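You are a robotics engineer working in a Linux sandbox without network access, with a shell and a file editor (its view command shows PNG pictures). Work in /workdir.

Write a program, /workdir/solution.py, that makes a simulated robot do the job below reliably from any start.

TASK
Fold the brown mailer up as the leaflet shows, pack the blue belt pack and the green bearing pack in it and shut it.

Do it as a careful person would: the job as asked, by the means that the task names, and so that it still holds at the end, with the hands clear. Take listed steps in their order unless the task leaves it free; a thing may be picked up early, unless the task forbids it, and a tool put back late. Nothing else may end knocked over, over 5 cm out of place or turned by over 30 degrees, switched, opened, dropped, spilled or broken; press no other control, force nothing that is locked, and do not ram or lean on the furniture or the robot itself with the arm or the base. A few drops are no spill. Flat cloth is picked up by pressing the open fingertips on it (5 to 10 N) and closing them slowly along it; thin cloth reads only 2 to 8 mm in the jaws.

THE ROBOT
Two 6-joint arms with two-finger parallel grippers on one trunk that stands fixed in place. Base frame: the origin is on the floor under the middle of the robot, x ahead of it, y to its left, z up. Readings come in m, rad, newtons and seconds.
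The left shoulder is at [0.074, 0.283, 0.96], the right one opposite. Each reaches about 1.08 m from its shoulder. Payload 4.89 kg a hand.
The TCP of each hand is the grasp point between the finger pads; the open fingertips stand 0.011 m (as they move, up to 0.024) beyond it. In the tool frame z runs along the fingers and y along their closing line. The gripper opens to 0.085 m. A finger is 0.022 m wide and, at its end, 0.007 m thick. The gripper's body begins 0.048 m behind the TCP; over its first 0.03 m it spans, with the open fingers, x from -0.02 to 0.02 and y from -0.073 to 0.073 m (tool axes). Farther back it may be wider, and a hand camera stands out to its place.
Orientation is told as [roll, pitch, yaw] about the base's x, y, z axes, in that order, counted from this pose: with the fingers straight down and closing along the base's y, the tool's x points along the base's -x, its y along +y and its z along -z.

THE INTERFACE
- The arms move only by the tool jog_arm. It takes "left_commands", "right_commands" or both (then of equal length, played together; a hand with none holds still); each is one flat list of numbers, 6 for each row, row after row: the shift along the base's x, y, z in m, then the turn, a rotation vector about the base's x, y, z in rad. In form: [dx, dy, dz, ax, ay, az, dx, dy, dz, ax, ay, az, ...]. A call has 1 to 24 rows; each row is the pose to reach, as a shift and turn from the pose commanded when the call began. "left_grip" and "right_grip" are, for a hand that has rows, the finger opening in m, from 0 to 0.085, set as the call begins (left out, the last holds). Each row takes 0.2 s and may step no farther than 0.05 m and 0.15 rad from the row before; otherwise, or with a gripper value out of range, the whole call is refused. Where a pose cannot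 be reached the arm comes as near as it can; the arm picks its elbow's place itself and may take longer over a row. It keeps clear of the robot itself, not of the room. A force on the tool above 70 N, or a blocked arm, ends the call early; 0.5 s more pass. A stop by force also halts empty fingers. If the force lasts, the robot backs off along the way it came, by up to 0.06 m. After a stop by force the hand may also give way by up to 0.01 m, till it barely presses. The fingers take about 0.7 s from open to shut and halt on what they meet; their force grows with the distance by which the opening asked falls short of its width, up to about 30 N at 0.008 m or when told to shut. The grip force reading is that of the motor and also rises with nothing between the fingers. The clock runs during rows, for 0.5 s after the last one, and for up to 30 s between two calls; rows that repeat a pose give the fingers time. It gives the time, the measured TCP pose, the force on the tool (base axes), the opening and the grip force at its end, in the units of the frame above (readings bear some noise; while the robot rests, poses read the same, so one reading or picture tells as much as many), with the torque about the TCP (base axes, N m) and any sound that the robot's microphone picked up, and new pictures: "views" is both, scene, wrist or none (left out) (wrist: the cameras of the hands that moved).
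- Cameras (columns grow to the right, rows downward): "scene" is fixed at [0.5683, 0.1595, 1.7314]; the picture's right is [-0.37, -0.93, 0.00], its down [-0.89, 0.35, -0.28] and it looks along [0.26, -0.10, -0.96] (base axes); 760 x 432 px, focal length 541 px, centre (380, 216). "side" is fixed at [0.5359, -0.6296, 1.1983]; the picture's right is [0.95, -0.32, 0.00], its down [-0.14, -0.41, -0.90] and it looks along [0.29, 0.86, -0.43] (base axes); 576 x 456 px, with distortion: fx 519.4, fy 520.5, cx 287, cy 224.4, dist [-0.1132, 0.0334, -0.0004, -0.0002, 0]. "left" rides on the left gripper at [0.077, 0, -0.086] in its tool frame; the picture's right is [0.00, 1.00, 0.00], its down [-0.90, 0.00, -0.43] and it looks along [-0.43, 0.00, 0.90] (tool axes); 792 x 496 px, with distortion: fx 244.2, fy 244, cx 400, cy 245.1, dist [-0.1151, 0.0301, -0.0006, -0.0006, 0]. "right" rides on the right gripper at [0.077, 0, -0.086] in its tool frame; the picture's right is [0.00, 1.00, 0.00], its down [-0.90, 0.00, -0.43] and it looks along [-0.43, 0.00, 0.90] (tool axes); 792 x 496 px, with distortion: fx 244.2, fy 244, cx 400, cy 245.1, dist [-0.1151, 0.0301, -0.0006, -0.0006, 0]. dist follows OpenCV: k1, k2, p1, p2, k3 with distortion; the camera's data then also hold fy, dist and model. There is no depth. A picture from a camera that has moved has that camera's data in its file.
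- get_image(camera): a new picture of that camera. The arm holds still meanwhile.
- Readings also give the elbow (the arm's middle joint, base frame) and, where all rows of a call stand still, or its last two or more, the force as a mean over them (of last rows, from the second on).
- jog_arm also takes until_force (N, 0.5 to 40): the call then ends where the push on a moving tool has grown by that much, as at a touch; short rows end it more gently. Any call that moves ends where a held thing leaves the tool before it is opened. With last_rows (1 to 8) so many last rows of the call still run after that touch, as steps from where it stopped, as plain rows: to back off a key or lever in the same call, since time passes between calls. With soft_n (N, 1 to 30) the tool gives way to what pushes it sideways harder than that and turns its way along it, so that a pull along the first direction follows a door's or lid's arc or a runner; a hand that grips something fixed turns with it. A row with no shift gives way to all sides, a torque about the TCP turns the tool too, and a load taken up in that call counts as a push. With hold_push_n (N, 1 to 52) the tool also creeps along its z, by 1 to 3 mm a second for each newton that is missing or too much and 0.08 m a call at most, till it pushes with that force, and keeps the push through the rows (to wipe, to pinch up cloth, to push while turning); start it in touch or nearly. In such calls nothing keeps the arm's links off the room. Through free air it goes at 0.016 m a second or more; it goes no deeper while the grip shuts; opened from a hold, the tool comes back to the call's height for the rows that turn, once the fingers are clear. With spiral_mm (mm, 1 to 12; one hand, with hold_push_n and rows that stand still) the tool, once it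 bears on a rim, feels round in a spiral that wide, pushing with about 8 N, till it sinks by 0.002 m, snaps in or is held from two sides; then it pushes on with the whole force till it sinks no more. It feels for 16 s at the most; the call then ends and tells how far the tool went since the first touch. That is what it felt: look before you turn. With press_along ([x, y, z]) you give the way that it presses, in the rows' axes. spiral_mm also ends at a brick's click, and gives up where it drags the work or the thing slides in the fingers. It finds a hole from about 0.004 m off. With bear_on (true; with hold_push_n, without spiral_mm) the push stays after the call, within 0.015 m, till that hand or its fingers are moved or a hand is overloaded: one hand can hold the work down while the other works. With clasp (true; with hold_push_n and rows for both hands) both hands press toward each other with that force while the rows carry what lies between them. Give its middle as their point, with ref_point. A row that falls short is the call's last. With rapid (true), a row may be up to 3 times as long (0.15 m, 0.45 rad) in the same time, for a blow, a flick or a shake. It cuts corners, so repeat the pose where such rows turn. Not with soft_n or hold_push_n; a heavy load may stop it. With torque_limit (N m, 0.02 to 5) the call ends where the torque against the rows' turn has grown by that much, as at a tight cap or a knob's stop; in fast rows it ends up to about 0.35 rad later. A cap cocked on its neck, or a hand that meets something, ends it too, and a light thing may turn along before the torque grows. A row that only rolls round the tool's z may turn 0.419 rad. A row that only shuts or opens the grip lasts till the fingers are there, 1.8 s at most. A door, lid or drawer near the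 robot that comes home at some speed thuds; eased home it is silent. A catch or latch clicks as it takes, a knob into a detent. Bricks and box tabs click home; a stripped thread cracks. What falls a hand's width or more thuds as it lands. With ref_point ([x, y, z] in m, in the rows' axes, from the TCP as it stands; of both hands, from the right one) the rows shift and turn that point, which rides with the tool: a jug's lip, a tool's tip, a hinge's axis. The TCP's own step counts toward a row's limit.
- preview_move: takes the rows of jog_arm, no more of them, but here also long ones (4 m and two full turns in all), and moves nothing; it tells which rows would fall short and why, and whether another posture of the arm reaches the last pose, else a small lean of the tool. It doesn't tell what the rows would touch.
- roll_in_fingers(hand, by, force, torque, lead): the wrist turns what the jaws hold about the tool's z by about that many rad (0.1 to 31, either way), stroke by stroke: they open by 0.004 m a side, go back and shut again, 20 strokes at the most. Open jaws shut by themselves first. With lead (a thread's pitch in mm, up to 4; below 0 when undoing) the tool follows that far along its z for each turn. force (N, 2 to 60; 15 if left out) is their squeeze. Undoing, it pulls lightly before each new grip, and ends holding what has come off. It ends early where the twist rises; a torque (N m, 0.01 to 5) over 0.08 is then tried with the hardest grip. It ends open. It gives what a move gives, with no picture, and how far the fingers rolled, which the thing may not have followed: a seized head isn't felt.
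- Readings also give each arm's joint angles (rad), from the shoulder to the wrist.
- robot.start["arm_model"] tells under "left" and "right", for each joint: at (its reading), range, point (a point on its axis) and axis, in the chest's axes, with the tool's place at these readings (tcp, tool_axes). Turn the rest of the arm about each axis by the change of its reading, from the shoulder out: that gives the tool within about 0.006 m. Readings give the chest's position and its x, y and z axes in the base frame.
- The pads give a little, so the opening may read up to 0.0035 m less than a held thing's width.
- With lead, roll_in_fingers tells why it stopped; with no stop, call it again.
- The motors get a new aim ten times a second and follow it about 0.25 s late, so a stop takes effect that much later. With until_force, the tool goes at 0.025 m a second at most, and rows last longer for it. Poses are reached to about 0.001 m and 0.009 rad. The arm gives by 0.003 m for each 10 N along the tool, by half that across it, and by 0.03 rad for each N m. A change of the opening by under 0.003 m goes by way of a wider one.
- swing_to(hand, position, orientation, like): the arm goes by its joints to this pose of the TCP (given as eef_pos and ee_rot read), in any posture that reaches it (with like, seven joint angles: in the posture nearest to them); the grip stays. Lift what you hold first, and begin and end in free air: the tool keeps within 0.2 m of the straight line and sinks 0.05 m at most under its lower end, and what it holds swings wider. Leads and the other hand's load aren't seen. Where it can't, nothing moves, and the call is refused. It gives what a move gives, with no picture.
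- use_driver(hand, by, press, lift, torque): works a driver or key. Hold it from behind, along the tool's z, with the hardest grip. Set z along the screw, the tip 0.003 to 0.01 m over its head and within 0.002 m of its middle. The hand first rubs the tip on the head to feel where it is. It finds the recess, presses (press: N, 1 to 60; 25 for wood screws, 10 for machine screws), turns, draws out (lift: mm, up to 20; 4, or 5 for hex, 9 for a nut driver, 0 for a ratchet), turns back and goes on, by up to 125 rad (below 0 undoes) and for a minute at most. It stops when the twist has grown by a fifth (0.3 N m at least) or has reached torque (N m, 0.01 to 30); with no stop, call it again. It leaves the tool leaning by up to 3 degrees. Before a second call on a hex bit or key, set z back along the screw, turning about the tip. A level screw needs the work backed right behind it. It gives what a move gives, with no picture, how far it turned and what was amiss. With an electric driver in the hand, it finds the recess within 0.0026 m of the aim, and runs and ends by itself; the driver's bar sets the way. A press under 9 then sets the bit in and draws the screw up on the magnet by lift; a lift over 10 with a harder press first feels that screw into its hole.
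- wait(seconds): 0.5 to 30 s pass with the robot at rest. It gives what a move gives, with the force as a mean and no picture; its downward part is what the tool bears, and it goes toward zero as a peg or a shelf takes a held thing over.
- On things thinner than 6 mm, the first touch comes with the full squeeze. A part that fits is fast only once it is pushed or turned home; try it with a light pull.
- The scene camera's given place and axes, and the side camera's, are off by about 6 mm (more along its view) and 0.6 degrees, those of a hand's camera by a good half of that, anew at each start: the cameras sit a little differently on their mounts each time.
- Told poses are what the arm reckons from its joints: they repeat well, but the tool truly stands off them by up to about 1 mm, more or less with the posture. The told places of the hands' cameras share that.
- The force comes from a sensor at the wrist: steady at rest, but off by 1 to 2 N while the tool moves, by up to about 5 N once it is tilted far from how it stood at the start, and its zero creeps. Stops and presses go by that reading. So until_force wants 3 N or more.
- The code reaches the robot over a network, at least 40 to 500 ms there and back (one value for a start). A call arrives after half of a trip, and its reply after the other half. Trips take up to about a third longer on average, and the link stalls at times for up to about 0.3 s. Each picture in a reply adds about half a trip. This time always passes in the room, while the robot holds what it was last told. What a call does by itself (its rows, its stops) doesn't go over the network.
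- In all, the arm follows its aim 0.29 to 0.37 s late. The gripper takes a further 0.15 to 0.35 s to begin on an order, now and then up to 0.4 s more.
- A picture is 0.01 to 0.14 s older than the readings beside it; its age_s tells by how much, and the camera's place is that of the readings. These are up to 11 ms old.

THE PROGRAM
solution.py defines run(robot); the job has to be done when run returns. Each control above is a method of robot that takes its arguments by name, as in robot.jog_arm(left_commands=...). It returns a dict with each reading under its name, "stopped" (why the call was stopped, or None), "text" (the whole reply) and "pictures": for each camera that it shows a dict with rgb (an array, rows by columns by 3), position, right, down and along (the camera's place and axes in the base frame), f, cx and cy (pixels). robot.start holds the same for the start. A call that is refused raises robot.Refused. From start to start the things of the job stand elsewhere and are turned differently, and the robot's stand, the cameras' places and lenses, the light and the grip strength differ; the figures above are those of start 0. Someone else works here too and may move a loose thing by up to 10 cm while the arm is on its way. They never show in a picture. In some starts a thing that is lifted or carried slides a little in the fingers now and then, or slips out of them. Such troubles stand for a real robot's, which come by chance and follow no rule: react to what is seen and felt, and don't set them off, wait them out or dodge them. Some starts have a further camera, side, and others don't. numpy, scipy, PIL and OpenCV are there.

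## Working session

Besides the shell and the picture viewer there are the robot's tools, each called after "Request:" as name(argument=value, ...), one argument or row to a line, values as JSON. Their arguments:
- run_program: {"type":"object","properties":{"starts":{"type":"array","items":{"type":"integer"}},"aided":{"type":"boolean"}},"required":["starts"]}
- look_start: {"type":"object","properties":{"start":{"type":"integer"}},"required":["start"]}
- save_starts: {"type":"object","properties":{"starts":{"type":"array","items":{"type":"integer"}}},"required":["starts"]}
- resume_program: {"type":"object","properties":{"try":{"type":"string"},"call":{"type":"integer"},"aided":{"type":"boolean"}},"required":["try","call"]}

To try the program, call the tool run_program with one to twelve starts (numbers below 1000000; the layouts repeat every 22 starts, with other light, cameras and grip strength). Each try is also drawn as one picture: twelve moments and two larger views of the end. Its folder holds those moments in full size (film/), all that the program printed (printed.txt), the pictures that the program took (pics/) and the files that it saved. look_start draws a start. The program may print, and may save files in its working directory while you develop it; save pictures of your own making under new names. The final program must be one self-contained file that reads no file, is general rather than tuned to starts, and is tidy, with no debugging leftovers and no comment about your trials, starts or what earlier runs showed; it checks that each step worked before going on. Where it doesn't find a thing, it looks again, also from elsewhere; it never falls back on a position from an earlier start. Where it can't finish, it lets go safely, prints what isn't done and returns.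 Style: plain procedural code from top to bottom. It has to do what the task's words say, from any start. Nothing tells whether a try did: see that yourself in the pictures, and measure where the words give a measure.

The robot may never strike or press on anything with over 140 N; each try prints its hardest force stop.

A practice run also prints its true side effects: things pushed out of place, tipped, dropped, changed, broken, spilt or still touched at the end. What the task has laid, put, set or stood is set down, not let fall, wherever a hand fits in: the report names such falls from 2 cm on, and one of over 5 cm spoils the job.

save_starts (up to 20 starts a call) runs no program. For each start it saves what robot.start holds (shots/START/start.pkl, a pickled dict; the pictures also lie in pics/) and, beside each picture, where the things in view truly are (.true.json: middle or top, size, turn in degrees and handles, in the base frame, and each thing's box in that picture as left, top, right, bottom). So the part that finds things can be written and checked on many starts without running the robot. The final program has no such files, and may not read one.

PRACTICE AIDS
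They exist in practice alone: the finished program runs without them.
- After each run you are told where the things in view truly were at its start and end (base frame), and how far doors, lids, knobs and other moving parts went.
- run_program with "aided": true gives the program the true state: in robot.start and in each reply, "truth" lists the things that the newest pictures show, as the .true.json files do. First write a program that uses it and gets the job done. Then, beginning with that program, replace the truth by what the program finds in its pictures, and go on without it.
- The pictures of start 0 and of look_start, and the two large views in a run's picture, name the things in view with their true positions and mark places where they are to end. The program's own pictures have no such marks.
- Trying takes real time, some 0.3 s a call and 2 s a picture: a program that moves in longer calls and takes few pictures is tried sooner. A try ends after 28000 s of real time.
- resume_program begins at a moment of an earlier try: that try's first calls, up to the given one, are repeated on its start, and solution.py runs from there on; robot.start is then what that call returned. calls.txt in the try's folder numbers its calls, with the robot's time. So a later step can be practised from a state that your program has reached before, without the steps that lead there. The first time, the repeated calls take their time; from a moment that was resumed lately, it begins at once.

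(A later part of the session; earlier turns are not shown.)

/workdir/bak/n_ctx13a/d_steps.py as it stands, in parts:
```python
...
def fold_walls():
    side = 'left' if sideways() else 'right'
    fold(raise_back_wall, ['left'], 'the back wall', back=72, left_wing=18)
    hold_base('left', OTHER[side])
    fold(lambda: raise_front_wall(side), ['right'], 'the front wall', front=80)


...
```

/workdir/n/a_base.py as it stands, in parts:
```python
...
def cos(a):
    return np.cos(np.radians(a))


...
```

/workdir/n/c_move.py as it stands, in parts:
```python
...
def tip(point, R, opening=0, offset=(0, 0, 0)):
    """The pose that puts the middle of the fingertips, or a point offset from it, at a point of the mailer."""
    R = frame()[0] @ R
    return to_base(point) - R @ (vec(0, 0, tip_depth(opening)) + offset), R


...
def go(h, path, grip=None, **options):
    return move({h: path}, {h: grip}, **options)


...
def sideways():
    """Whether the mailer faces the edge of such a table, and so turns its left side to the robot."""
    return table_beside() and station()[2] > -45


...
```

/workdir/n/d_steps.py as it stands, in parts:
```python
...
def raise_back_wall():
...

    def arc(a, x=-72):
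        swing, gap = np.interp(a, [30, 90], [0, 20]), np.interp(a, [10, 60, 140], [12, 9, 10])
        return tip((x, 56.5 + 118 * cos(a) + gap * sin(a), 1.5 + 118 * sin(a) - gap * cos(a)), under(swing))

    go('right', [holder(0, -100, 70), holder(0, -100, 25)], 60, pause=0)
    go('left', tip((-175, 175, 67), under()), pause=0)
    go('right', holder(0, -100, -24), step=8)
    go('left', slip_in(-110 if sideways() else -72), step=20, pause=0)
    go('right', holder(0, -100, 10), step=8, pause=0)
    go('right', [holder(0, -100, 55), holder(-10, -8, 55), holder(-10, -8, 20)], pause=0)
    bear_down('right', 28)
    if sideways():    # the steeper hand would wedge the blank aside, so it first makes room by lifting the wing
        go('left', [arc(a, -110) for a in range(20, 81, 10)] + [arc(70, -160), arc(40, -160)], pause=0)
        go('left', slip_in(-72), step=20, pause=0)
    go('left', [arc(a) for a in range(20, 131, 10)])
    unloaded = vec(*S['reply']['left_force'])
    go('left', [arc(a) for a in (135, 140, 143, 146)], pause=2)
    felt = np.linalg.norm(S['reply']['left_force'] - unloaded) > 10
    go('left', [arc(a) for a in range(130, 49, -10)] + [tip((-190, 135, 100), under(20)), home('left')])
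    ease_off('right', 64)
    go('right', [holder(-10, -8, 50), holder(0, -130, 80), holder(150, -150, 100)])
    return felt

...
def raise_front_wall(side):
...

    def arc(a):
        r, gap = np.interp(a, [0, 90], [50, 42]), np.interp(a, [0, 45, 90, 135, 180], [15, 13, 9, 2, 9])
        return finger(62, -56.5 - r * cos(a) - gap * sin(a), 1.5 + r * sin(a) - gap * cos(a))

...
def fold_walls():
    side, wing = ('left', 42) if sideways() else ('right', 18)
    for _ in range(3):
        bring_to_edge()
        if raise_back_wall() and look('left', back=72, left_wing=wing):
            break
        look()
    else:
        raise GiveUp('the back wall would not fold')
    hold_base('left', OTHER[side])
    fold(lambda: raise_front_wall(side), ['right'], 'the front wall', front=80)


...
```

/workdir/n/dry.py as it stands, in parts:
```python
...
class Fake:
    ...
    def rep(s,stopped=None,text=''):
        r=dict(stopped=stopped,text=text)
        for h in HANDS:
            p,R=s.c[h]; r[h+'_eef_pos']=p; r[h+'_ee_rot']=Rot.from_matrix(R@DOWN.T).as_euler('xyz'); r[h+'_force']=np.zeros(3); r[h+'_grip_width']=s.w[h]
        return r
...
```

```bash
cd /workdir; cp -r n bak/n_ctx14a; cat > /tmp/e1.py <<'EOF'
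exec(open('/workdir/n/ed.py').read())
rep('d_steps.py', """    if sideways():    # the steeper hand would wedge the blank aside, so it first makes room by lifting the wing
        go('left', [arc(a, -110) for a in range(20, 81, 10)] + [arc(70, -160), arc(40, -160)], pause=0)
        go('left', slip_in(-72), step=20, pause=0)
""", """    if sideways():    # the steeper hand would wedge a loose blank aside, so it goes the rest of the way only now
        go('left', slip_in(-72)[1], step=25, pause=0)
""")
rep('d_steps.py', """    def arc(a, x=-72):
""", """    def arc(a):
""")
rep('d_steps.py', """        return tip((x, 56.5 + 118 * cos(a)""", """        return tip((-72, 56.5 + 118 * cos(a)""")
rep('d_steps.py', """    side, wing = ('left', 42) if sideways() else ('right', 18)
""", """    side = 'left' if sideways() else 'right'
""")
rep('d_steps.py', "left_wing=wing)", "left_wing=18)")
EOF
cat n/ed.py; python3 /tmp/e1.py; sed -n 124,152p n/d_steps.py; ./mk; W=1 timeout 200 python3 n/dry.py 0,9,12 2>&1 | tail -40
```

```text
def rep(f,a,b):
    s=open('/workdir/n/'+f).read(); assert s.count(a)==1,(f,a,s.count(a)); open('/workdir/n/'+f,'w').write(s.replace(a,b))
def fn(f,name,new):
    import re
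    s=open('/workdir/n/'+f).read(); m=re.search(r'^def %s\(.*?(?=^\n\n(?:def |# ---|[A-Z_]+ =)|\Z)'%name,s,re.S|re.M); assert m,name
    open('/workdir/n/'+f,'w').write(s[:m.start()]+new.strip('\n')+'\n'+s[m.end():])
def raise_back_wall():
    """Tip the blank over the table's edge, slip a finger under the lid and swing the back wall up. True if felt."""
    tilt, roll = (53, 28) if sideways() else (63, 0)
    under = lambda swing=0: lean(tilt, 180 - swing, -swing) @ rz(roll)
    slip_in = lambda x: [tip((-150, 175, 42), under()), tip((x, 175, 14), under())]
    holder = lambda x, y, z: tip((x, y, z), lean(52, -90), 60, (11, 0, 0))

    def arc(a):
        swing, gap = np.interp(a, [30, 90], [0, 20]), np.interp(a, [10, 60, 140], [12, 9, 10])
        return tip((-72, 56.5 + 118 * cos(a) + gap * sin(a), 1.5 + 118 * sin(a) - gap * cos(a)), under(swing))

    go('right', [holder(0, -100, 70), holder(0, -100, 25)], 60, pause=0)
    go('left', tip((-175, 175, 67), under()), pause=0)
    go('right', holder(0, -100, -24), step=8)
    go('left', slip_in(-110 if sideways() else -72), step=20, pause=0)
    go('right', holder(0, -100, 10), step=8, pause=0)
    go('right', [holder(0, -100, 55), holder(-10, -8, 55), holder(-10, -8, 20)], pause=0)
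    bear_down('right', 28)
    if sideways():    # the steeper hand would wedge a loose blank aside, so it goes the rest of the way only now
        go('left', slip_in(-72)[1], step=25, pause=0)
    go('left', [arc(a) for a in range(20, 131, 10)])
    unloaded = vec(*S['reply']['left_force'])
    go('left', [arc(a) for a in (135, 140, 143, 146)], pause=2)
    felt = np.linalg.norm(S['reply']['left_force'] - unloaded) > 10
    go('left', [arc(a) for a in range(130, 49, -10)] + [tip((-190, 135, 100), under(20)), home('left')])
    ease_off('right', 64)
    go('right', [holder(-10, -8, 50), holder(0, -130, 80), holder(150, -150, 100)])
    return felt

UNDEFINED _AID in jog_arm
UNDEFINED _AID in _look
START 0
   blue [-282.   76.] 10 ['left', -180, 0, 'stow', 0, 8, 45, 67, 10]
   green [282. 102.] -86 ['right', -90, 0, 'stow', 0, 4, 75, 85, -86]
The mailer is folded, packed and shut.
  t 441 calls 184
     raise_front_wall r arm=0.01 @27 [ 62 -43  48] q[ 38  48 105 191 116  29]
          beam=0.01 @26 [  62 -167   -5] q[ 47  50 116 201 121  37]
     fold_ear r arm=0.01 @35 [70 39 53] q[ 20  45  93 157  70  20]
     fold_ear l arm=0.01 @46 [-70  39  53] q[  1  36 108 157  65   1]
START 9
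   blue [-168. -328.] -15 ['right', 0, 0, 'stow', 0, 8, 45, 67, -15]
   green [-306.  256.] -73 ['left', 90, 25, 'shift', 0, 4, 75, 85, -73]
   green [-200.  265.] -73 ['left', -90, 0, 'stow', 0, 4, 75, 85, -73]
The mailer is folded, packed and shut.
  t 517 calls 211
     hold_base l box=0.01 @24 [32 20 24] q[ 15  51  73 127  83 105]
     fold_ear r arm=0.01 @33 [-197   97  126] q[ 54  44  89 150 137 -53]
START 12
   blue [-116. -282.] 80 ['right', -180, 0, 'stow', 0, 8, 45, 67, 80]
   green [-207.  183.] 70 ['left', -270, 0, 'stow', 0, 4, 75, 85, 70]
The mailer is folded, packed and shut.
  t 495 calls 202
     hold_base l box=0.01 @24 [32 20 24] q[ 15  51  73 127  83 105]
     fold_ear r arm=0.01 @33 [-197   97  126] q[ 54  44  89 150 137 -53]
```

```bash
cd /workdir; ./mk final; awk 'length>120' solution.py | wc -l; wc -l solution.py; cp solution.py bak/final_b.py; grep -n "#" solution.py | head -80
```

```text
0
1608 solution.py
17:TABLE = 740.0    # a first guess at the table's height, which is then measured
18:INSET = 32.0     # the middle of the base lies this far behind the table's edge while it is folded
19:# On a table beside the robot no one place suits both arms for all folds. The mailer goes from station to
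20:# station, each given as the way along the table's edge, the way behind it and the turn from it.
25:# What the steps share: the robot, its last reply, the hands' aims, the model of the mailer, the places of the packs.
33:# ---------------------------------------------------------------- geometry
76:# ---------------------------------------------------------------- the mailer's shape
145:# ---------------------------------------------------------------- pictures
440:                             0.96 * on_band / (band.sum() + on_sides + astray))    # the sides may lie in deep shade
474:# ---------------------------------------------------------------- hands
725:# ---------------------------------------------------------------- looking
779:# ---------------------------------------------------------------- finding the blank
899:# ---------------------------------------------------------------- walls and ears
919:    if sideways():    # the steeper hand would wedge a loose blank aside, so it goes the rest of the way only now
1043:# ---------------------------------------------------------------- rolling the sides
1162:# ---------------------------------------------------------------- packing
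1380:# ---------------------------------------------------------------- shutting
1468:# ---------------------------------------------------------------- the job
```

Request:
run_program(
  starts=[148,149,150,151,152,153,154,155,156,157,158,159],
)

```text
start 148: the program ran to its end; ended at 515 s after 266 calls; force stops 0; side effects: none; picture: runs/060_start148/film.png
truly, at the start (base frame, m): brown mailer middle [0.778, 0.233, 0.741], turned -67.0 degrees; blue belt pack middle [1.033, 0.486, 0.748], turned -94.0 degrees; brown mailer inside top [0.782, 0.235, 0.743], turned -67.0 degrees; green bearing pack middle [0.973, -0.028, 0.748], turned -58.0 degrees; brown mailer left front ear middle [0.656, 0.306, 0.741], turned to -0.0 degrees (shut 90.0, open 0.0); brown mailer left inner wall middle [0.706, 0.405, 0.741], turned to 0.0 degrees (shut 90.0, open 0.0); brown mailer left wall top middle [0.718, 0.376, 0.741], turned to 0.0 degrees (shut 90.0, open 0.0); brown mailer left outer wall middle [0.731, 0.346, 0.741], turned to -0.0 degrees (shut 90.0, open 0.0); brown mailer front wall middle [0.7, 0.2, 0.741], turned to 0.0 degrees (shut 90.0, open 0.0); brown mailer left back ear middle [0.811, 0.372, 0.741], turned to 0.0 degrees (shut 90.0, open 0.0); brown mailer back wall middle [0.857, 0.266, 0.741], turned to -0.0 degrees (shut 90.0, open 0.0)
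truly, at the end (base frame, m): brown mailer middle [0.721, 0.163, 0.741], turned -85.0 degrees; blue belt pack middle [0.749, 0.166, 0.751], turned -86.0 degrees; brown mailer inside top [0.725, 0.163, 0.743], turned -85.0 degrees; green bearing pack middle [0.699, 0.163, 0.751], turned -85.0 degrees; brown mailer left wall top middle [0.714, 0.253, 0.799], turned to 91.4 degrees (shut 90.0, open 0.0); brown mailer right wall top middle [0.728, 0.073, 0.799], turned to 92.4 degrees (shut 90.0, open 0.0); brown mailer left outer wall middle [0.714, 0.256, 0.771], turned to 89.5 degrees (shut 90.0, open 0.0); brown mailer right outer wall middle [0.729, 0.07, 0.771], turned to 89.5 degrees (shut 90.0, open 0.0); brown mailer left lid wing middle [0.715, 0.245, 0.776], turned to 89.2 degrees (shut 90.0, open 0.0); brown mailer left back ear middle [0.745, 0.255, 0.769], turned to 89.5 degrees (shut 90.0, open 0.0); brown mailer right lid wing middle [0.728, 0.081, 0.776], turned to 90.3 degrees (shut 90.0, open 0.0); brown mailer left inner wall middle [0.714, 0.249, 0.771], turned to 87.9 degrees (shut 90.0, open 0.0); brown mailer right inner wall middle [0.728, 0.077, 0.771], turned to 86.9 degrees (shut 90.0, open 0.0); brown mailer right front ear middle [0.696, 0.07, 0.77], turned to 89.5 degrees (shut 90.0, open 0.0); brown mailer right back ear middle [0.759, 0.075, 0.769], turned to 89.5 degrees (shut 90.0, open 0.0); brown mailer left front ear middle [0.682, 0.25, 0.77], turned to 89.5 degrees (shut 90.0, open 0.0)
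truly, parts that move: brown mailer left front ear turns from 90 (shut) to 0 (open) degrees: -0 at the start, -23 to 161.6 on the way, 89.5 at the end; brown mailer left inner wall turns from 90 (shut) to 0 (open) degrees: 0 at the start, 0 to 115.5 on the way, 87.9 at the end; brown mailer left wall top turns from 90 (shut) to 0 (open) degrees: 0 at the start, 0 to 93.6 on the way, 91.4 at the end; brown mailer left outer wall turns from 90 (shut) to 0 (open) degrees: -0 at the start, -0 to 90.3 on the way, 89.5 at the end; brown mailer front wall turns from 90 (shut) to 0 (open) degrees: 0 at the start, -0.8 to 143.4 on the way, 88.2 at the end; brown mailer left back ear turns from 90 (shut) to 0 (open) degrees: 0 at the start, -19.7 to 156.3 on the way, 89.5 at the end; brown mailer back wall turns from 90 (shut) to 0 (open) degrees: -0 at the start, -0.4 to 143.7 on the way, 91.3 at the end; brown mailer right front ear turns from 90 (shut) to 0 (open) degrees: -0 at the start, -23 to 159.7 on the way, 89.5 at the end
The mailer is folded, packed and shut.

start 149: the program ran to its end; ended at 237 s after 113 calls; force stops 0; side effects: none; picture: runs/060_start149/film.png
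truly, at the start (base frame, m): brown mailer middle [0.767, 0.057, 0.741], turned -119.0 degrees; blue belt pack middle [0.936, 0.29, 0.748], turned 0.0 degrees; brown mailer inside top [0.77, 0.055, 0.743], turned -119.0 degrees; green bearing pack middle [0.927, -0.266, 0.748], turned 49.0 degrees; brown mailer right inner wall middle [0.675, -0.106, 0.741], turned to 0.0 degrees (shut 90.0, open 0.0); brown mailer right wall top middle [0.691, -0.078, 0.741], turned to 0.0 degrees (shut 90.0, open 0.0); brown mailer right outer wall middle [0.706, -0.05, 0.741], turned to -0.0 degrees (shut 90.0, open 0.0); brown mailer right front ear middle [0.637, -0.002, 0.741], turned to -0.0 degrees (shut 90.0, open 0.0); brown mailer left front ear middle [0.749, 0.198, 0.741], turned to -0.0 degrees (shut 90.0, open 0.0); brown mailer right back ear middle [0.784, -0.085, 0.741], turned to 0.0 degrees (shut 90.0, open 0.0); brown mailer front wall middle [0.692, 0.099, 0.741], turned to 0.0 degrees (shut 90.0, open 0.0); green cloth middle [0.738, -0.449, 0.755], its own corners [[0.784, -0.405, 0.741], [0.672, -0.436, 0.741], [0.655, -0.507, 0.741], [0.863, -0.476, 0.741]], 30% lying open
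truly, at the end (base frame, m): brown mailer middle [0.65, 0.094, 0.741], turned -89.0 degrees; blue belt pack middle [0.936, 0.29, 0.748], turned 0.0 degrees; brown mailer inside top [0.654, 0.094, 0.743], turned -89.0 degrees; green bearing pack middle [0.927, -0.266, 0.748], turned 49.0 degrees; brown mailer right lid wing middle [0.731, 0.0, 0.854], turned to 50.7 degrees (shut 90.0, open 0.0); brown mailer left lid wing middle [0.727, 0.191, 0.854], turned to 49.8 degrees (shut 90.0, open 0.0); brown mailer left inner wall middle [0.646, 0.265, 0.792], turned to 0.8 degrees (shut 90.0, open 0.0); brown mailer left wall top middle [0.647, 0.239, 0.775], turned to 0.6 degrees (shut 90.0, open 0.0); brown mailer tuck flap middle [0.771, 0.096, 0.923], turned to -0.0 degrees (shut 90.0, open 0.0); brown mailer right front ear middle [0.614, -0.001, 0.774], turned to 81.7 degrees (shut 90.0, open 0.0); brown mailer left front ear middle [0.61, 0.185, 0.774], turned to 84.3 degrees (shut 90.0, open 0.0); brown mailer right back ear middle [0.695, 0.002, 0.776], turned to 82.5 degrees (shut 90.0, open 0.0); brown mailer left back ear middle [0.69, 0.187, 0.776], turned to 83.9 degrees (shut 90.0, open 0.0); brown mailer left outer wall middle [0.647, 0.212, 0.757], turned to 32.4 degrees (shut 90.0, open 0.0); brown mailer right inner wall middle [0.654, -0.093, 0.742], turned to 0.1 degrees (shut 90.0, open 0.0); brown mailer right wall top middle [0.654, -0.061, 0.742], turned to 0.2 degrees (shut 90.0, open 0.0)
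truly, parts that move: brown mailer right inner wall turns from 90 (shut) to 0 (open) degrees: 0 at the start, 0 to 0.1 on the way, 0.1 at the end; brown mailer right wall top turns from 90 (shut) to 0 (open) degrees: 0 at the start, 0 to 0.2 on the way, 0.2 at the end; brown mailer right outer wall turns from 90 (shut) to 0 (open) degrees: -0 at the start, -0 to 0.6 on the way, 0.3 at the end; brown mailer right front ear turns from 90 (shut) to 0 (open) degrees: -0 at the start, -14 to 157.7 on the way, 81.7 at the end; brown mailer left front ear turns from 90 (shut) to 0 (open) degrees: -0 at the start, -14 to 162.2 on the way, 84.3 at the end; brown mailer right back ear turns from 90 (shut) to 0 (open) degrees: 0 at the start, -16.7 to 159.7 on the way, 82.5 at the end; brown mailer front wall turns from 90 (shut) to 0 (open) degrees: 0 at the start, -0.9 to 141 on the way, 77.8 at the end; brown mailer left outer wall turns from 90 (shut) to 0 (open) degrees: -0 at the start, -0 to 81.1 on the way, 32.4 at the end
The mailer is not folded, packed or shut: the long walls could not be set upright.

start 150: the program ran to its end; ended at 544 s after 248 calls; force stops 0; side effects: none; picture: runs/060_start150/film.png
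truly, at the start (base frame, m): brown mailer middle [0.781, 0.16, 0.741], turned -71.0 degrees; blue belt pack middle [0.965, 0.397, 0.748], turned 168.0 degrees; brown mailer inside top [0.785, 0.162, 0.743], turned -71.0 degrees; green bearing pack middle [1.032, -0.019, 0.748], turned -159.0 degrees; brown mailer right front ear middle [0.738, 0.025, 0.741], turned to -0.0 degrees (shut 90.0, open 0.0); brown mailer left front ear middle [0.665, 0.242, 0.741], turned to -0.0 degrees (shut 90.0, open 0.0); brown mailer left inner wall middle [0.722, 0.337, 0.741], turned to 0.0 degrees (shut 90.0, open 0.0); brown mailer left wall top middle [0.732, 0.307, 0.741], turned to 0.0 degrees (shut 90.0, open 0.0); brown mailer front wall middle [0.701, 0.133, 0.741], turned to 0.0 degrees (shut 90.0, open 0.0); brown mailer left outer wall middle [0.742, 0.276, 0.741], turned to -0.0 degrees (shut 90.0, open 0.0); brown mailer right wall top middle [0.831, 0.014, 0.741], turned to 0.0 degrees (shut 90.0, open 0.0); brown mailer right inner wall middle [0.841, -0.017, 0.741], turned to 0.0 degrees (shut 90.0, open 0.0); brown mailer right outer wall middle [0.82, 0.044, 0.741], turned to -0.0 degrees (shut 90.0, open 0.0); brown mailer left back ear middle [0.825, 0.296, 0.741], turned to 0.0 degrees (shut 90.0, open 0.0)
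truly, at the end (base frame, m): brown mailer middle [0.727, 0.165, 0.741], turned -89.0 degrees; blue belt pack middle [0.756, 0.167, 0.751], turned 91.0 degrees; brown mailer inside top [0.731, 0.165, 0.743], turned -89.0 degrees; green bearing pack middle [0.706, 0.165, 0.751], turned -89.0 degrees; brown mailer left wall top middle [0.725, 0.255, 0.8], turned to 87.7 degrees (shut 90.0, open 0.0); brown mailer right wall top middle [0.728, 0.075, 0.8], turned to 89.1 degrees (shut 90.0, open 0.0); brown mailer left outer wall middle [0.725, 0.259, 0.771], turned to 89.5 degrees (shut 90.0, open 0.0); brown mailer right outer wall middle [0.728, 0.072, 0.771], turned to 89.5 degrees (shut 90.0, open 0.0); brown mailer left lid wing middle [0.725, 0.247, 0.776], turned to 90.1 degrees (shut 90.0, open 0.0); brown mailer left inner wall middle [0.725, 0.252, 0.771], turned to 91.6 degrees (shut 90.0, open 0.0); brown mailer right lid wing middle [0.728, 0.083, 0.776], turned to 90.0 degrees (shut 90.0, open 0.0); brown mailer right inner wall middle [0.728, 0.079, 0.771], turned to 90.2 degrees (shut 90.0, open 0.0); brown mailer left back ear middle [0.756, 0.256, 0.769], turned to 89.5 degrees (shut 90.0, open 0.0); brown mailer right front ear middle [0.694, 0.074, 0.772], turned to 89.4 degrees (shut 90.0, open 0.0); brown mailer left front ear middle [0.691, 0.255, 0.772], turned to 89.4 degrees (shut 90.0, open 0.0); brown mailer right back ear middle [0.759, 0.076, 0.769], turned to 89.5 degrees (shut 90.0, open 0.0)
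truly, parts that move: brown mailer right front ear turns from 90 (shut) to 0 (open) degrees: -0 at the start, -22.6 to 155.3 on the way, 89.4 at the end; brown mailer left front ear turns from 90 (shut) to 0 (open) degrees: -0 at the start, -22.6 to 158.4 on the way, 89.4 at the end; brown mailer left inner wall turns from 90 (shut) to 0 (open) degrees: 0 at the start, 0 to 116 on the way, 91.6 at the end; brown mailer left wall top turns from 90 (shut) to 0 (open) degrees: 0 at the start, 0 to 90.8 on the way, 87.7 at the end; brown mailer front wall turns from 90 (shut) to 0 (open) degrees: 0 at the start, -1.1 to 143.4 on the way, 84.3 at the end; brown mailer left outer wall turns from 90 (shut) to 0 (open) degrees: -0 at the start, -0 to 90.4 on the way, 89.5 at the end; brown mailer right wall top turns from 90 (shut) to 0 (open) degrees: 0 at the start, 0 to 91.2 on the way, 89.1 at the end; brown mailer right inner wall turns from 90 (shut) to 0 (open) degrees: 0 at the start, 0 to 109.2 on the way, 90.2 at the end
The mailer is folded, packed and shut.

start 151: the program ran to its end; ended at 527 s after 255 calls; force stops 0; side effects: none; picture: runs/060_start151/film.png
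truly, at the start (base frame, m): brown mailer middle [0.726, 0.112, 0.741], turned -103.0 degrees; blue belt pack middle [0.964, 0.332, 0.748], turned 106.0 degrees; brown mailer inside top [0.73, 0.111, 0.743], turned -103.0 degrees; green bearing pack middle [1.054, -0.146, 0.748], turned 34.0 degrees; brown mailer left inner wall middle [0.769, 0.294, 0.741], turned to 0.0 degrees (shut 90.0, open 0.0); brown mailer left front ear middle [0.671, 0.244, 0.741], turned to -0.0 degrees (shut 90.0, open 0.0); brown mailer left wall top middle [0.762, 0.263, 0.741], turned to 0.0 degrees (shut 90.0, open 0.0); green cloth middle [0.738, -0.399, 0.755], its own corners [[0.784, -0.355, 0.741], [0.672, -0.386, 0.741], [0.655, -0.457, 0.741], [0.863, -0.426, 0.741]], 30% lying open; purple dusting nozzle middle [0.902, -0.305, 0.779], turned -90.0 degrees; brown mailer left outer wall middle [0.754, 0.231, 0.741], turned to -0.0 degrees (shut 90.0, open 0.0); brown mailer right inner wall middle [0.682, -0.069, 0.741], turned to 0.0 degrees (shut 90.0, open 0.0); brown mailer right wall top middle [0.69, -0.038, 0.741], turned to 0.0 degrees (shut 90.0, open 0.0); white narrow nozzle middle [0.902, -0.395, 0.782], turned -90.0 degrees; brown mailer right outer wall middle [0.697, -0.007, 0.741], turned to -0.0 degrees (shut 90.0, open 0.0); brown mailer left back ear middle [0.834, 0.204, 0.741], turned to 0.0 degrees (shut 90.0, open 0.0); brown mailer right back ear middle [0.781, -0.019, 0.741], turned to 0.0 degrees (shut 90.0, open 0.0)
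truly, at the end (base frame, m): brown mailer middle [0.674, 0.103, 0.741], turned -89.0 degrees; blue belt pack middle [0.702, 0.102, 0.751], turned 90.0 degrees; brown mailer inside top [0.678, 0.103, 0.743], turned -89.0 degrees; green bearing pack middle [0.65, 0.104, 0.751], turned 90.0 degrees; brown mailer right wall top middle [0.675, 0.013, 0.8], turned to 88.4 degrees (shut 90.0, open 0.0); brown mailer left wall top middle [0.673, 0.193, 0.8], turned to 87.6 degrees (shut 90.0, open 0.0); brown mailer right outer wall middle [0.675, 0.009, 0.771], turned to 89.5 degrees (shut 90.0, open 0.0); brown mailer left outer wall middle [0.673, 0.197, 0.771], turned to 89.5 degrees (shut 90.0, open 0.0); brown mailer right lid wing middle [0.675, 0.022, 0.776], turned to 91.4 degrees (shut 90.0, open 0.0); brown mailer right inner wall middle [0.675, 0.017, 0.771], turned to 90.9 degrees (shut 90.0, open 0.0); brown mailer right front ear middle [0.64, 0.013, 0.772], turned to 89.4 degrees (shut 90.0, open 0.0); brown mailer left lid wing middle [0.673, 0.185, 0.776], turned to 89.4 degrees (shut 90.0, open 0.0); brown mailer left inner wall middle [0.673, 0.189, 0.771], turned to 91.7 degrees (shut 90.0, open 0.0); brown mailer right back ear middle [0.706, 0.013, 0.769], turned to 89.5 degrees (shut 90.0, open 0.0); brown mailer left back ear middle [0.704, 0.193, 0.769], turned to 89.5 degrees (shut 90.0, open 0.0); brown mailer left front ear middle [0.638, 0.193, 0.772], turned to 89.4 degrees (shut 90.0, open 0.0)
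truly, parts that move: brown mailer left inner wall turns from 90 (shut) to 0 (open) degrees: 0 at the start, 0 to 116 on the way, 91.7 at the end; brown mailer left front ear turns from 90 (shut) to 0 (open) degrees: -0 at the start, -15.3 to 158.7 on the way, 89.4 at the end; brown mailer left wall top turns from 90 (shut) to 0 (open) degrees: 0 at the start, 0 to 90.1 on the way, 87.6 at the end; brown mailer left outer wall turns from 90 (shut) to 0 (open) degrees: -0 at the start, -0 to 90.5 on the way, 89.5 at the end; brown mailer right inner wall turns from 90 (shut) to 0 (open) degrees: 0 at the start, 0 to 109.7 on the way, 90.9 at the end; brown mailer right wall top turns from 90 (shut) to 0 (open) degrees: 0 at the start, 0 to 90.6 on the way, 88.4 at the end; brown mailer right outer wall turns from 90 (shut) to 0 (open) degrees: -0 at the start, -0.3 to 90.4 on the way, 89.5 at the end; brown mailer left back ear turns from 90 (shut) to 0 (open) degrees: 0 at the start, -17.6 to 158.6 on the way, 89.5 at the end
The mailer is folded, packed and shut.

start 152: the program ran to its end; ended at 484 s after 234 calls; force stops 0; side effects: none; picture: runs/060_start152/film.png
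truly, at the start (base frame, m): brown mailer middle [0.738, 0.015, 0.741], turned -100.0 degrees; blue belt pack middle [0.929, 0.25, 0.748], turned -125.0 degrees; brown mailer inside top [0.742, 0.014, 0.743], turned -100.0 degrees; green bearing pack middle [0.819, -0.203, 0.748], turned -24.0 degrees; brown mailer left inner wall middle [0.77, 0.198, 0.741], turned to 0.0 degrees (shut 90.0, open 0.0); brown mailer left front ear middle [0.675, 0.142, 0.741], turned to -0.0 degrees (shut 90.0, open 0.0); brown mailer left wall top middle [0.765, 0.167, 0.741], turned to 0.0 degrees (shut 90.0, open 0.0); brown mailer left outer wall middle [0.759, 0.135, 0.741], turned to -0.0 degrees (shut 90.0, open 0.0); brown mailer left back ear middle [0.841, 0.113, 0.741], turned to 0.0 degrees (shut 90.0, open 0.0); brown mailer front wall middle [0.654, 0.029, 0.741], turned to 0.0 degrees (shut 90.0, open 0.0); brown mailer back wall middle [0.822, -0.001, 0.741], turned to -0.0 degrees (shut 90.0, open 0.0); brown mailer left lid wing middle [0.924, 0.086, 0.741], turned to 0.0 degrees (shut 90.0, open 0.0)
truly, at the end (base frame, m): brown mailer middle [0.678, 0.077, 0.741], turned -90.0 degrees; blue belt pack middle [0.707, 0.076, 0.751], turned -89.0 degrees; brown mailer inside top [0.682, 0.077, 0.743], turned -90.0 degrees; green bearing pack middle [0.657, 0.077, 0.751], turned 91.0 degrees; brown mailer left wall top middle [0.677, 0.168, 0.799], turned to 91.6 degrees (shut 90.0, open 0.0); brown mailer right wall top middle [0.679, -0.013, 0.799], turned to 92.5 degrees (shut 90.0, open 0.0); brown mailer left outer wall middle [0.677, 0.171, 0.771], turned to 89.5 degrees (shut 90.0, open 0.0); brown mailer right outer wall middle [0.679, -0.016, 0.771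], turned to 89.5 degrees (shut 90.0, open 0.0); brown mailer left lid wing middle [0.678, 0.16, 0.776], turned to 89.1 degrees (shut 90.0, open 0.0); brown mailer left inner wall middle [0.677, 0.164, 0.771], turned to 87.6 degrees (shut 90.0, open 0.0); brown mailer right lid wing middle [0.679, -0.005, 0.776], turned to 89.1 degrees (shut 90.0, open 0.0); brown mailer left front ear middle [0.643, 0.167, 0.771], turned to 89.5 degrees (shut 90.0, open 0.0); brown mailer left back ear middle [0.708, 0.168, 0.769], turned to 89.5 degrees (shut 90.0, open 0.0); brown mailer right inner wall middle [0.679, -0.009, 0.771], turned to 86.8 degrees (shut 90.0, open 0.0); brown mailer right front ear middle [0.645, -0.013, 0.771], turned to 89.5 degrees (shut 90.0, open 0.0); brown mailer right back ear middle [0.71, -0.012, 0.769], turned to 89.5 degrees (shut 90.0, open 0.0)
truly, parts that move: brown mailer left inner wall turns from 90 (shut) to 0 (open) degrees: 0 at the start, 0 to 109.1 on the way, 87.6 at the end; brown mailer left front ear turns from 90 (shut) to 0 (open) degrees: -0 at the start, -17.9 to 159.8 on the way, 89.5 at the end; brown mailer left wall top turns from 90 (shut) to 0 (open) degrees: 0 at the start, 0 to 94 on the way, 91.6 at the end; brown mailer left outer wall turns from 90 (shut) to 0 (open) degrees: -0 at the start, -0 to 90.4 on the way, 89.5 at the end; brown mailer left back ear turns from 90 (shut) to 0 (open) degrees: 0 at the start, -14.4 to 159.8 on the way, 89.5 at the end; brown mailer front wall turns from 90 (shut) to 0 (open) degrees: 0 at the start, -1 to 141.8 on the way, 85 at the end; brown mailer back wall turns from 90 (shut) to 0 (open) degrees: -0 at the start, -0.5 to 141.9 on the way, 91.3 at the end; brown mailer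 left lid wing turns from 90 (shut) to 0 (open) degrees: 0 at the start, 0 to 172 on the way, 89.1 at the end
The mailer is folded, packed and shut.

start 153: the program ran to its end; ended at 547 s after 265 calls; force stops 0; side effects: none; picture: runs/060_start153/film.png
truly, at the start (base frame, m): brown mailer middle [0.759, 0.258, 0.741], turned -90.0 degrees; blue belt pack middle [0.951, 0.445, 0.748], turned -14.0 degrees; brown mailer inside top [0.763, 0.258, 0.743], turned -90.0 degrees; green bearing pack middle [0.973, -0.041, 0.748], turned 135.0 degrees; brown mailer left front ear middle [0.676, 0.373, 0.741], turned to -0.0 degrees (shut 90.0, open 0.0); green cloth middle [0.738, -0.349, 0.755], its own corners [[0.784, -0.305, 0.741], [0.672, -0.336, 0.741], [0.655, -0.407, 0.741], [0.863, -0.376, 0.741]], 30% lying open; yellow duster middle [0.855, -0.572, 0.757], its own corners [[0.92, -0.625, 0.741], [0.813, -0.629, 0.749], [0.747, -0.62, 0.749], [0.915, -0.423, 0.741]], 38% lying open; brown mailer front wall middle [0.674, 0.258, 0.741], turned to 0.0 degrees (shut 90.0, open 0.0); brown mailer left inner wall middle [0.76, 0.444, 0.741], turned to 0.0 degrees (shut 90.0, open 0.0); brown mailer left wall top middle [0.76, 0.413, 0.741], turned to 0.0 degrees (shut 90.0, open 0.0); brown mailer left outer wall middle [0.76, 0.38, 0.741], turned to -0.0 degrees (shut 90.0, open 0.0)
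truly, at the end (base frame, m): brown mailer middle [0.676, 0.163, 0.741], turned -89.0 degrees; blue belt pack middle [0.707, 0.165, 0.751], turned -89.0 degrees; brown mailer inside top [0.68, 0.163, 0.743], turned -89.0 degrees; green bearing pack middle [0.654, 0.161, 0.751], turned 92.0 degrees; brown mailer left wall top middle [0.674, 0.253, 0.799], turned to 90.7 degrees (shut 90.0, open 0.0); brown mailer right wall top middle [0.678, 0.072, 0.799], turned to 92.4 degrees (shut 90.0, open 0.0); brown mailer left outer wall middle [0.674, 0.256, 0.771], turned to 89.5 degrees (shut 90.0, open 0.0); brown mailer right outer wall middle [0.678, 0.069, 0.771], turned to 89.5 degrees (shut 90.0, open 0.0); brown mailer left lid wing middle [0.677, 0.245, 0.776], turned to 89.7 degrees (shut 90.0, open 0.0); brown mailer left inner wall middle [0.674, 0.249, 0.771], turned to 88.6 degrees (shut 90.0, open 0.0); brown mailer left back ear middle [0.706, 0.253, 0.769], turned to 89.5 degrees (shut 90.0, open 0.0); brown mailer left front ear middle [0.643, 0.252, 0.769], turned to 89.5 degrees (shut 90.0, open 0.0); brown mailer right lid wing middle [0.68, 0.081, 0.776], turned to 90.9 degrees (shut 90.0, open 0.0); brown mailer right inner wall middle [0.678, 0.076, 0.771], turned to 86.9 degrees (shut 90.0, open 0.0); brown mailer right back ear middle [0.71, 0.073, 0.769], turned to 89.5 degrees (shut 90.0, open 0.0); brown mailer right front ear middle [0.647, 0.072, 0.769], turned to 89.5 degrees (shut 90.0, open 0.0)
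truly, parts that move: brown mailer left front ear turns from 90 (shut) to 0 (open) degrees: -0 at the start, -18.4 to 158.9 on the way, 89.5 at the end; brown mailer front wall turns from 90 (shut) to 0 (open) degrees: 0 at the start, -0.8 to 142.4 on the way, 91.2 at the end; brown mailer left inner wall turns from 90 (shut) to 0 (open) degrees: 0 at the start, 0 to 107.8 on the way, 88.6 at the end; brown mailer left wall top turns from 90 (shut) to 0 (open) degrees: 0 at the start, 0 to 93.4 on the way, 90.7 at the end; brown mailer left outer wall turns from 90 (shut) to 0 (open) degrees: -0 at the start, -0 to 90.4 on the way, 89.5 at the end; brown mailer right front ear turns from 90 (shut) to 0 (open) degrees: -0 at the start, -18.4 to 155.2 on the way, 89.5 at the end; brown mailer right wall top turns from 90 (shut) to 0 (open) degrees: 0 at the start, 0 to 96.8 on the way, 92.4 at the end; brown mailer right outer wall turns from 90 (shut) to 0 (open) degrees: -0 at the start, -0 to 90.4 on the way, 89.5 at the end
The mailer is folded, packed and shut.

start 154: the program ran to its end; ended at 460 s after 233 calls; force stops 0; side effects: none; picture: runs/060_start154/film.png
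truly, at the start (base frame, m): brown mailer middle [0.774, 0.085, 0.741], turned -61.0 degrees; blue belt pack middle [0.754, 0.39, 0.748], turned -80.0 degrees; brown mailer inside top [0.778, 0.087, 0.743], turned -61.0 degrees; green bearing pack middle [0.78, -0.173, 0.748], turned -176.0 degrees; brown mailer left inner wall middle [0.685, 0.249, 0.741], turned to 0.0 degrees (shut 90.0, open 0.0); brown mailer left wall top middle [0.7, 0.221, 0.741], turned to 0.0 degrees (shut 90.0, open 0.0); brown mailer right front ear middle [0.756, -0.056, 0.741], turned to -0.0 degrees (shut 90.0, open 0.0); brown mailer front wall middle [0.7, 0.044, 0.741], turned to 0.0 degrees (shut 90.0, open 0.0); brown mailer left outer wall middle [0.715, 0.193, 0.741], turned to -0.0 degrees (shut 90.0, open 0.0); brown mailer left back ear middle [0.793, 0.227, 0.741], turned to 0.0 degrees (shut 90.0, open 0.0); brown mailer left front ear middle [0.645, 0.146, 0.741], turned to -0.0 degrees (shut 90.0, open 0.0); brown mailer left lid wing middle [0.874, 0.258, 0.741], turned to 0.0 degrees (shut 90.0, open 0.0); brown mailer right outer wall middle [0.833, -0.022, 0.741], turned to -0.0 degrees (shut 90.0, open 0.0); brown mailer right wall top middle [0.849, -0.05, 0.741], turned to 0.0 degrees (shut 90.0, open 0.0); green cloth middle [0.738, -0.399, 0.755], its own corners [[0.784, -0.355, 0.741], [0.672, -0.386, 0.741], [0.655, -0.457, 0.741], [0.863, -0.426, 0.741]], 30% lying open; brown mailer right inner wall middle [0.864, -0.078, 0.741], turned to 0.0 degrees (shut 90.0, open 0.0)
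truly, at the end (base frame, m): brown mailer middle [0.677, 0.108, 0.741], turned -90.0 degrees; blue belt pack middle [0.706, 0.11, 0.751], turned -90.0 degrees; brown mailer inside top [0.681, 0.108, 0.743], turned -90.0 degrees; green bearing pack middle [0.654, 0.107, 0.751], turned -90.0 degrees; brown mailer left wall top middle [0.677, 0.199, 0.799], turned to 92.2 degrees (shut 90.0, open 0.0); brown mailer right wall top middle [0.677, 0.018, 0.799], turned to 92.8 degrees (shut 90.0, open 0.0); brown mailer left outer wall middle [0.677, 0.202, 0.771], turned to 89.5 degrees (shut 90.0, open 0.0); brown mailer right outer wall middle [0.677, 0.015, 0.771], turned to 89.5 degrees (shut 90.0, open 0.0); brown mailer left lid wing middle [0.677, 0.191, 0.776], turned to 88.9 degrees (shut 90.0, open 0.0); brown mailer left inner wall middle [0.677, 0.195, 0.771], turned to 87.1 degrees (shut 90.0, open 0.0); brown mailer right lid wing middle [0.677, 0.026, 0.776], turned to 88.9 degrees (shut 90.0, open 0.0); brown mailer right inner wall middle [0.677, 0.022, 0.771], turned to 86.5 degrees (shut 90.0, open 0.0); brown mailer left front ear middle [0.645, 0.198, 0.77], turned to 89.5 degrees (shut 90.0, open 0.0); brown mailer left back ear middle [0.708, 0.198, 0.769], turned to 89.5 degrees (shut 90.0, open 0.0); brown mailer right front ear middle [0.645, 0.018, 0.77], turned to 89.5 degrees (shut 90.0, open 0.0); brown mailer right back ear middle [0.708, 0.018, 0.769], turned to 89.5 degrees (shut 90.0, open 0.0)
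truly, parts that move: brown mailer left inner wall turns from 90 (shut) to 0 (open) degrees: 0 at the start, 0 to 108.8 on the way, 87.1 at the end; brown mailer left wall top turns from 90 (shut) to 0 (open) degrees: 0 at the start, 0 to 99.5 on the way, 92.2 at the end; brown mailer right front ear turns from 90 (shut) to 0 (open) degrees: -0 at the start, -15.7 to 156.9 on the way, 89.5 at the end; brown mailer front wall turns from 90 (shut) to 0 (open) degrees: 0 at the start, -0.7 to 141.1 on the way, 88.9 at the end; brown mailer left outer wall turns from 90 (shut) to 0 (open) degrees: -0 at the start, -0 to 90.4 on the way, 89.5 at the end; brown mailer left back ear turns from 90 (shut) to 0 (open) degrees: 0 at the start, -15.3 to 158.5 on the way, 89.5 at the end; brown mailer left front ear turns from 90 (shut) to 0 (open) degrees: -0 at the start, -15.7 to 160.8 on the way, 89.5 at the end; brown mailer left lid wing turns from 90 (shut) to 0 (open) degrees: 0 at the start, 0 to 172 on the way, 88.9 at the end
The mailer is folded, packed and shut.

start 155: the program ran to its end; ended at 508 s after 232 calls; force stops 0; side effects: none; picture: runs/060_start155/film.png
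truly, at the start (base frame, m): brown mailer middle [0.741, 0.135, 0.741], turned -93.0 degrees; blue belt pack middle [0.956, 0.346, 0.748], turned -83.0 degrees; brown mailer inside top [0.745, 0.135, 0.743], turned -93.0 degrees; green bearing pack middle [0.829, -0.112, 0.748], turned -158.0 degrees; brown mailer left front ear middle [0.664, 0.255, 0.741], turned to -0.0 degrees (shut 90.0, open 0.0); brown mailer left inner wall middle [0.752, 0.322, 0.741], turned to 0.0 degrees (shut 90.0, open 0.0); brown mailer left wall top middle [0.75, 0.29, 0.741], turned to 0.0 degrees (shut 90.0, open 0.0); brown mailer left outer wall middle [0.748, 0.258, 0.741], turned to -0.0 degrees (shut 90.0, open 0.0); brown mailer front wall middle [0.656, 0.14, 0.741], turned to 0.0 degrees (shut 90.0, open 0.0); brown mailer left back ear middle [0.832, 0.245, 0.741], turned to 0.0 degrees (shut 90.0, open 0.0); brown mailer right front ear middle [0.651, 0.025, 0.741], turned to -0.0 degrees (shut 90.0, open 0.0); brown mailer back wall middle [0.827, 0.131, 0.741], turned to -0.0 degrees (shut 90.0, open 0.0)
truly, at the end (base frame, m): brown mailer middle [0.676, 0.115, 0.741], turned -89.0 degrees; blue belt pack middle [0.702, 0.114, 0.751], turned -89.0 degrees; brown mailer inside top [0.68, 0.115, 0.743], turned -89.0 degrees; green bearing pack middle [0.653, 0.113, 0.751], turned -89.0 degrees; brown mailer left wall top middle [0.675, 0.205, 0.799], turned to 92.2 degrees (shut 90.0, open 0.0); brown mailer right wall top middle [0.677, 0.025, 0.799], turned to 92.5 degrees (shut 90.0, open 0.0); brown mailer left outer wall middle [0.675, 0.208, 0.771], turned to 89.5 degrees (shut 90.0, open 0.0); brown mailer right outer wall middle [0.677, 0.021, 0.771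], turned to 89.5 degrees (shut 90.0, open 0.0); brown mailer left lid wing middle [0.675, 0.196, 0.776], turned to 92.1 degrees (shut 90.0, open 0.0); brown mailer right lid wing middle [0.677, 0.033, 0.776], turned to 90.3 degrees (shut 90.0, open 0.0); brown mailer left inner wall middle [0.675, 0.201, 0.771], turned to 87.1 degrees (shut 90.0, open 0.0); brown mailer right inner wall middle [0.677, 0.028, 0.771], turned to 86.8 degrees (shut 90.0, open 0.0); brown mailer left front ear middle [0.642, 0.204, 0.77], turned to 89.5 degrees (shut 90.0, open 0.0); brown mailer right front ear middle [0.644, 0.024, 0.77], turned to 89.5 degrees (shut 90.0, open 0.0); brown mailer left back ear middle [0.706, 0.205, 0.769], turned to 89.5 degrees (shut 90.0, open 0.0); brown mailer right back ear middle [0.708, 0.025, 0.769], turned to 89.5 degrees (shut 90.0, open 0.0)
truly, parts that move: brown mailer left front ear turns from 90 (shut) to 0 (open) degrees: -0 at the start, -13.8 to 160.6 on the way, 89.5 at the end; brown mailer left inner wall turns from 90 (shut) to 0 (open) degrees: 0 at the start, 0 to 109 on the way, 87.1 at the end; brown mailer left wall top turns from 90 (shut) to 0 (open) degrees: 0 at the start, 0 to 99.1 on the way, 92.2 at the end; brown mailer left outer wall turns from 90 (shut) to 0 (open) degrees: -0 at the start, -0 to 90.4 on the way, 89.5 at the end; brown mailer front wall turns from 90 (shut) to 0 (open) degrees: 0 at the start, -0.8 to 140.1 on the way, 87.3 at the end; brown mailer left back ear turns from 90 (shut) to 0 (open) degrees: 0 at the start, -17.1 to 156.5 on the way, 89.5 at the end; brown mailer right front ear turns from 90 (shut) to 0 (open) degrees: -0 at the start, -13.8 to 156.3 on the way, 89.5 at the end; brown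 mailer back wall turns from 90 (shut) to 0 (open) degrees: -0 at the start, -0.4 to 142.9 on the way, 91.3 at the end
The mailer is folded, packed and shut.

start 156: the program ran to its end; ended at 577 s after 250 calls; force stops 0; side effects: none; picture: runs/060_start156/film.png
truly, at the start (base frame, m): brown mailer middle [0.746, 0.159, 0.741], turned -106.0 degrees; blue belt pack middle [0.927, 0.406, 0.748], turned -30.0 degrees; brown mailer inside top [0.75, 0.158, 0.743], turned -106.0 degrees; green bearing pack middle [0.954, -0.094, 0.748], turned 153.0 degrees; brown mailer left front ear middle [0.696, 0.292, 0.741], turned to -0.0 degrees (shut 90.0, open 0.0); brown mailer left inner wall middle [0.796, 0.338, 0.741], turned to 0.0 degrees (shut 90.0, open 0.0); brown mailer left wall top middle [0.788, 0.308, 0.741], turned to 0.0 degrees (shut 90.0, open 0.0); brown mailer left outer wall middle [0.779, 0.277, 0.741], turned to -0.0 degrees (shut 90.0, open 0.0); brown mailer front wall middle [0.664, 0.182, 0.741], turned to 0.0 degrees (shut 90.0, open 0.0); brown mailer left back ear middle [0.858, 0.246, 0.741], turned to 0.0 degrees (shut 90.0, open 0.0); brown mailer back wall middle [0.829, 0.136, 0.741], turned to -0.0 degrees (shut 90.0, open 0.0); brown mailer left lid wing middle [0.938, 0.212, 0.741], turned to 0.0 degrees (shut 90.0, open 0.0); brown mailer right front ear middle [0.634, 0.071, 0.741], turned to -0.0 degrees (shut 90.0, open 0.0)
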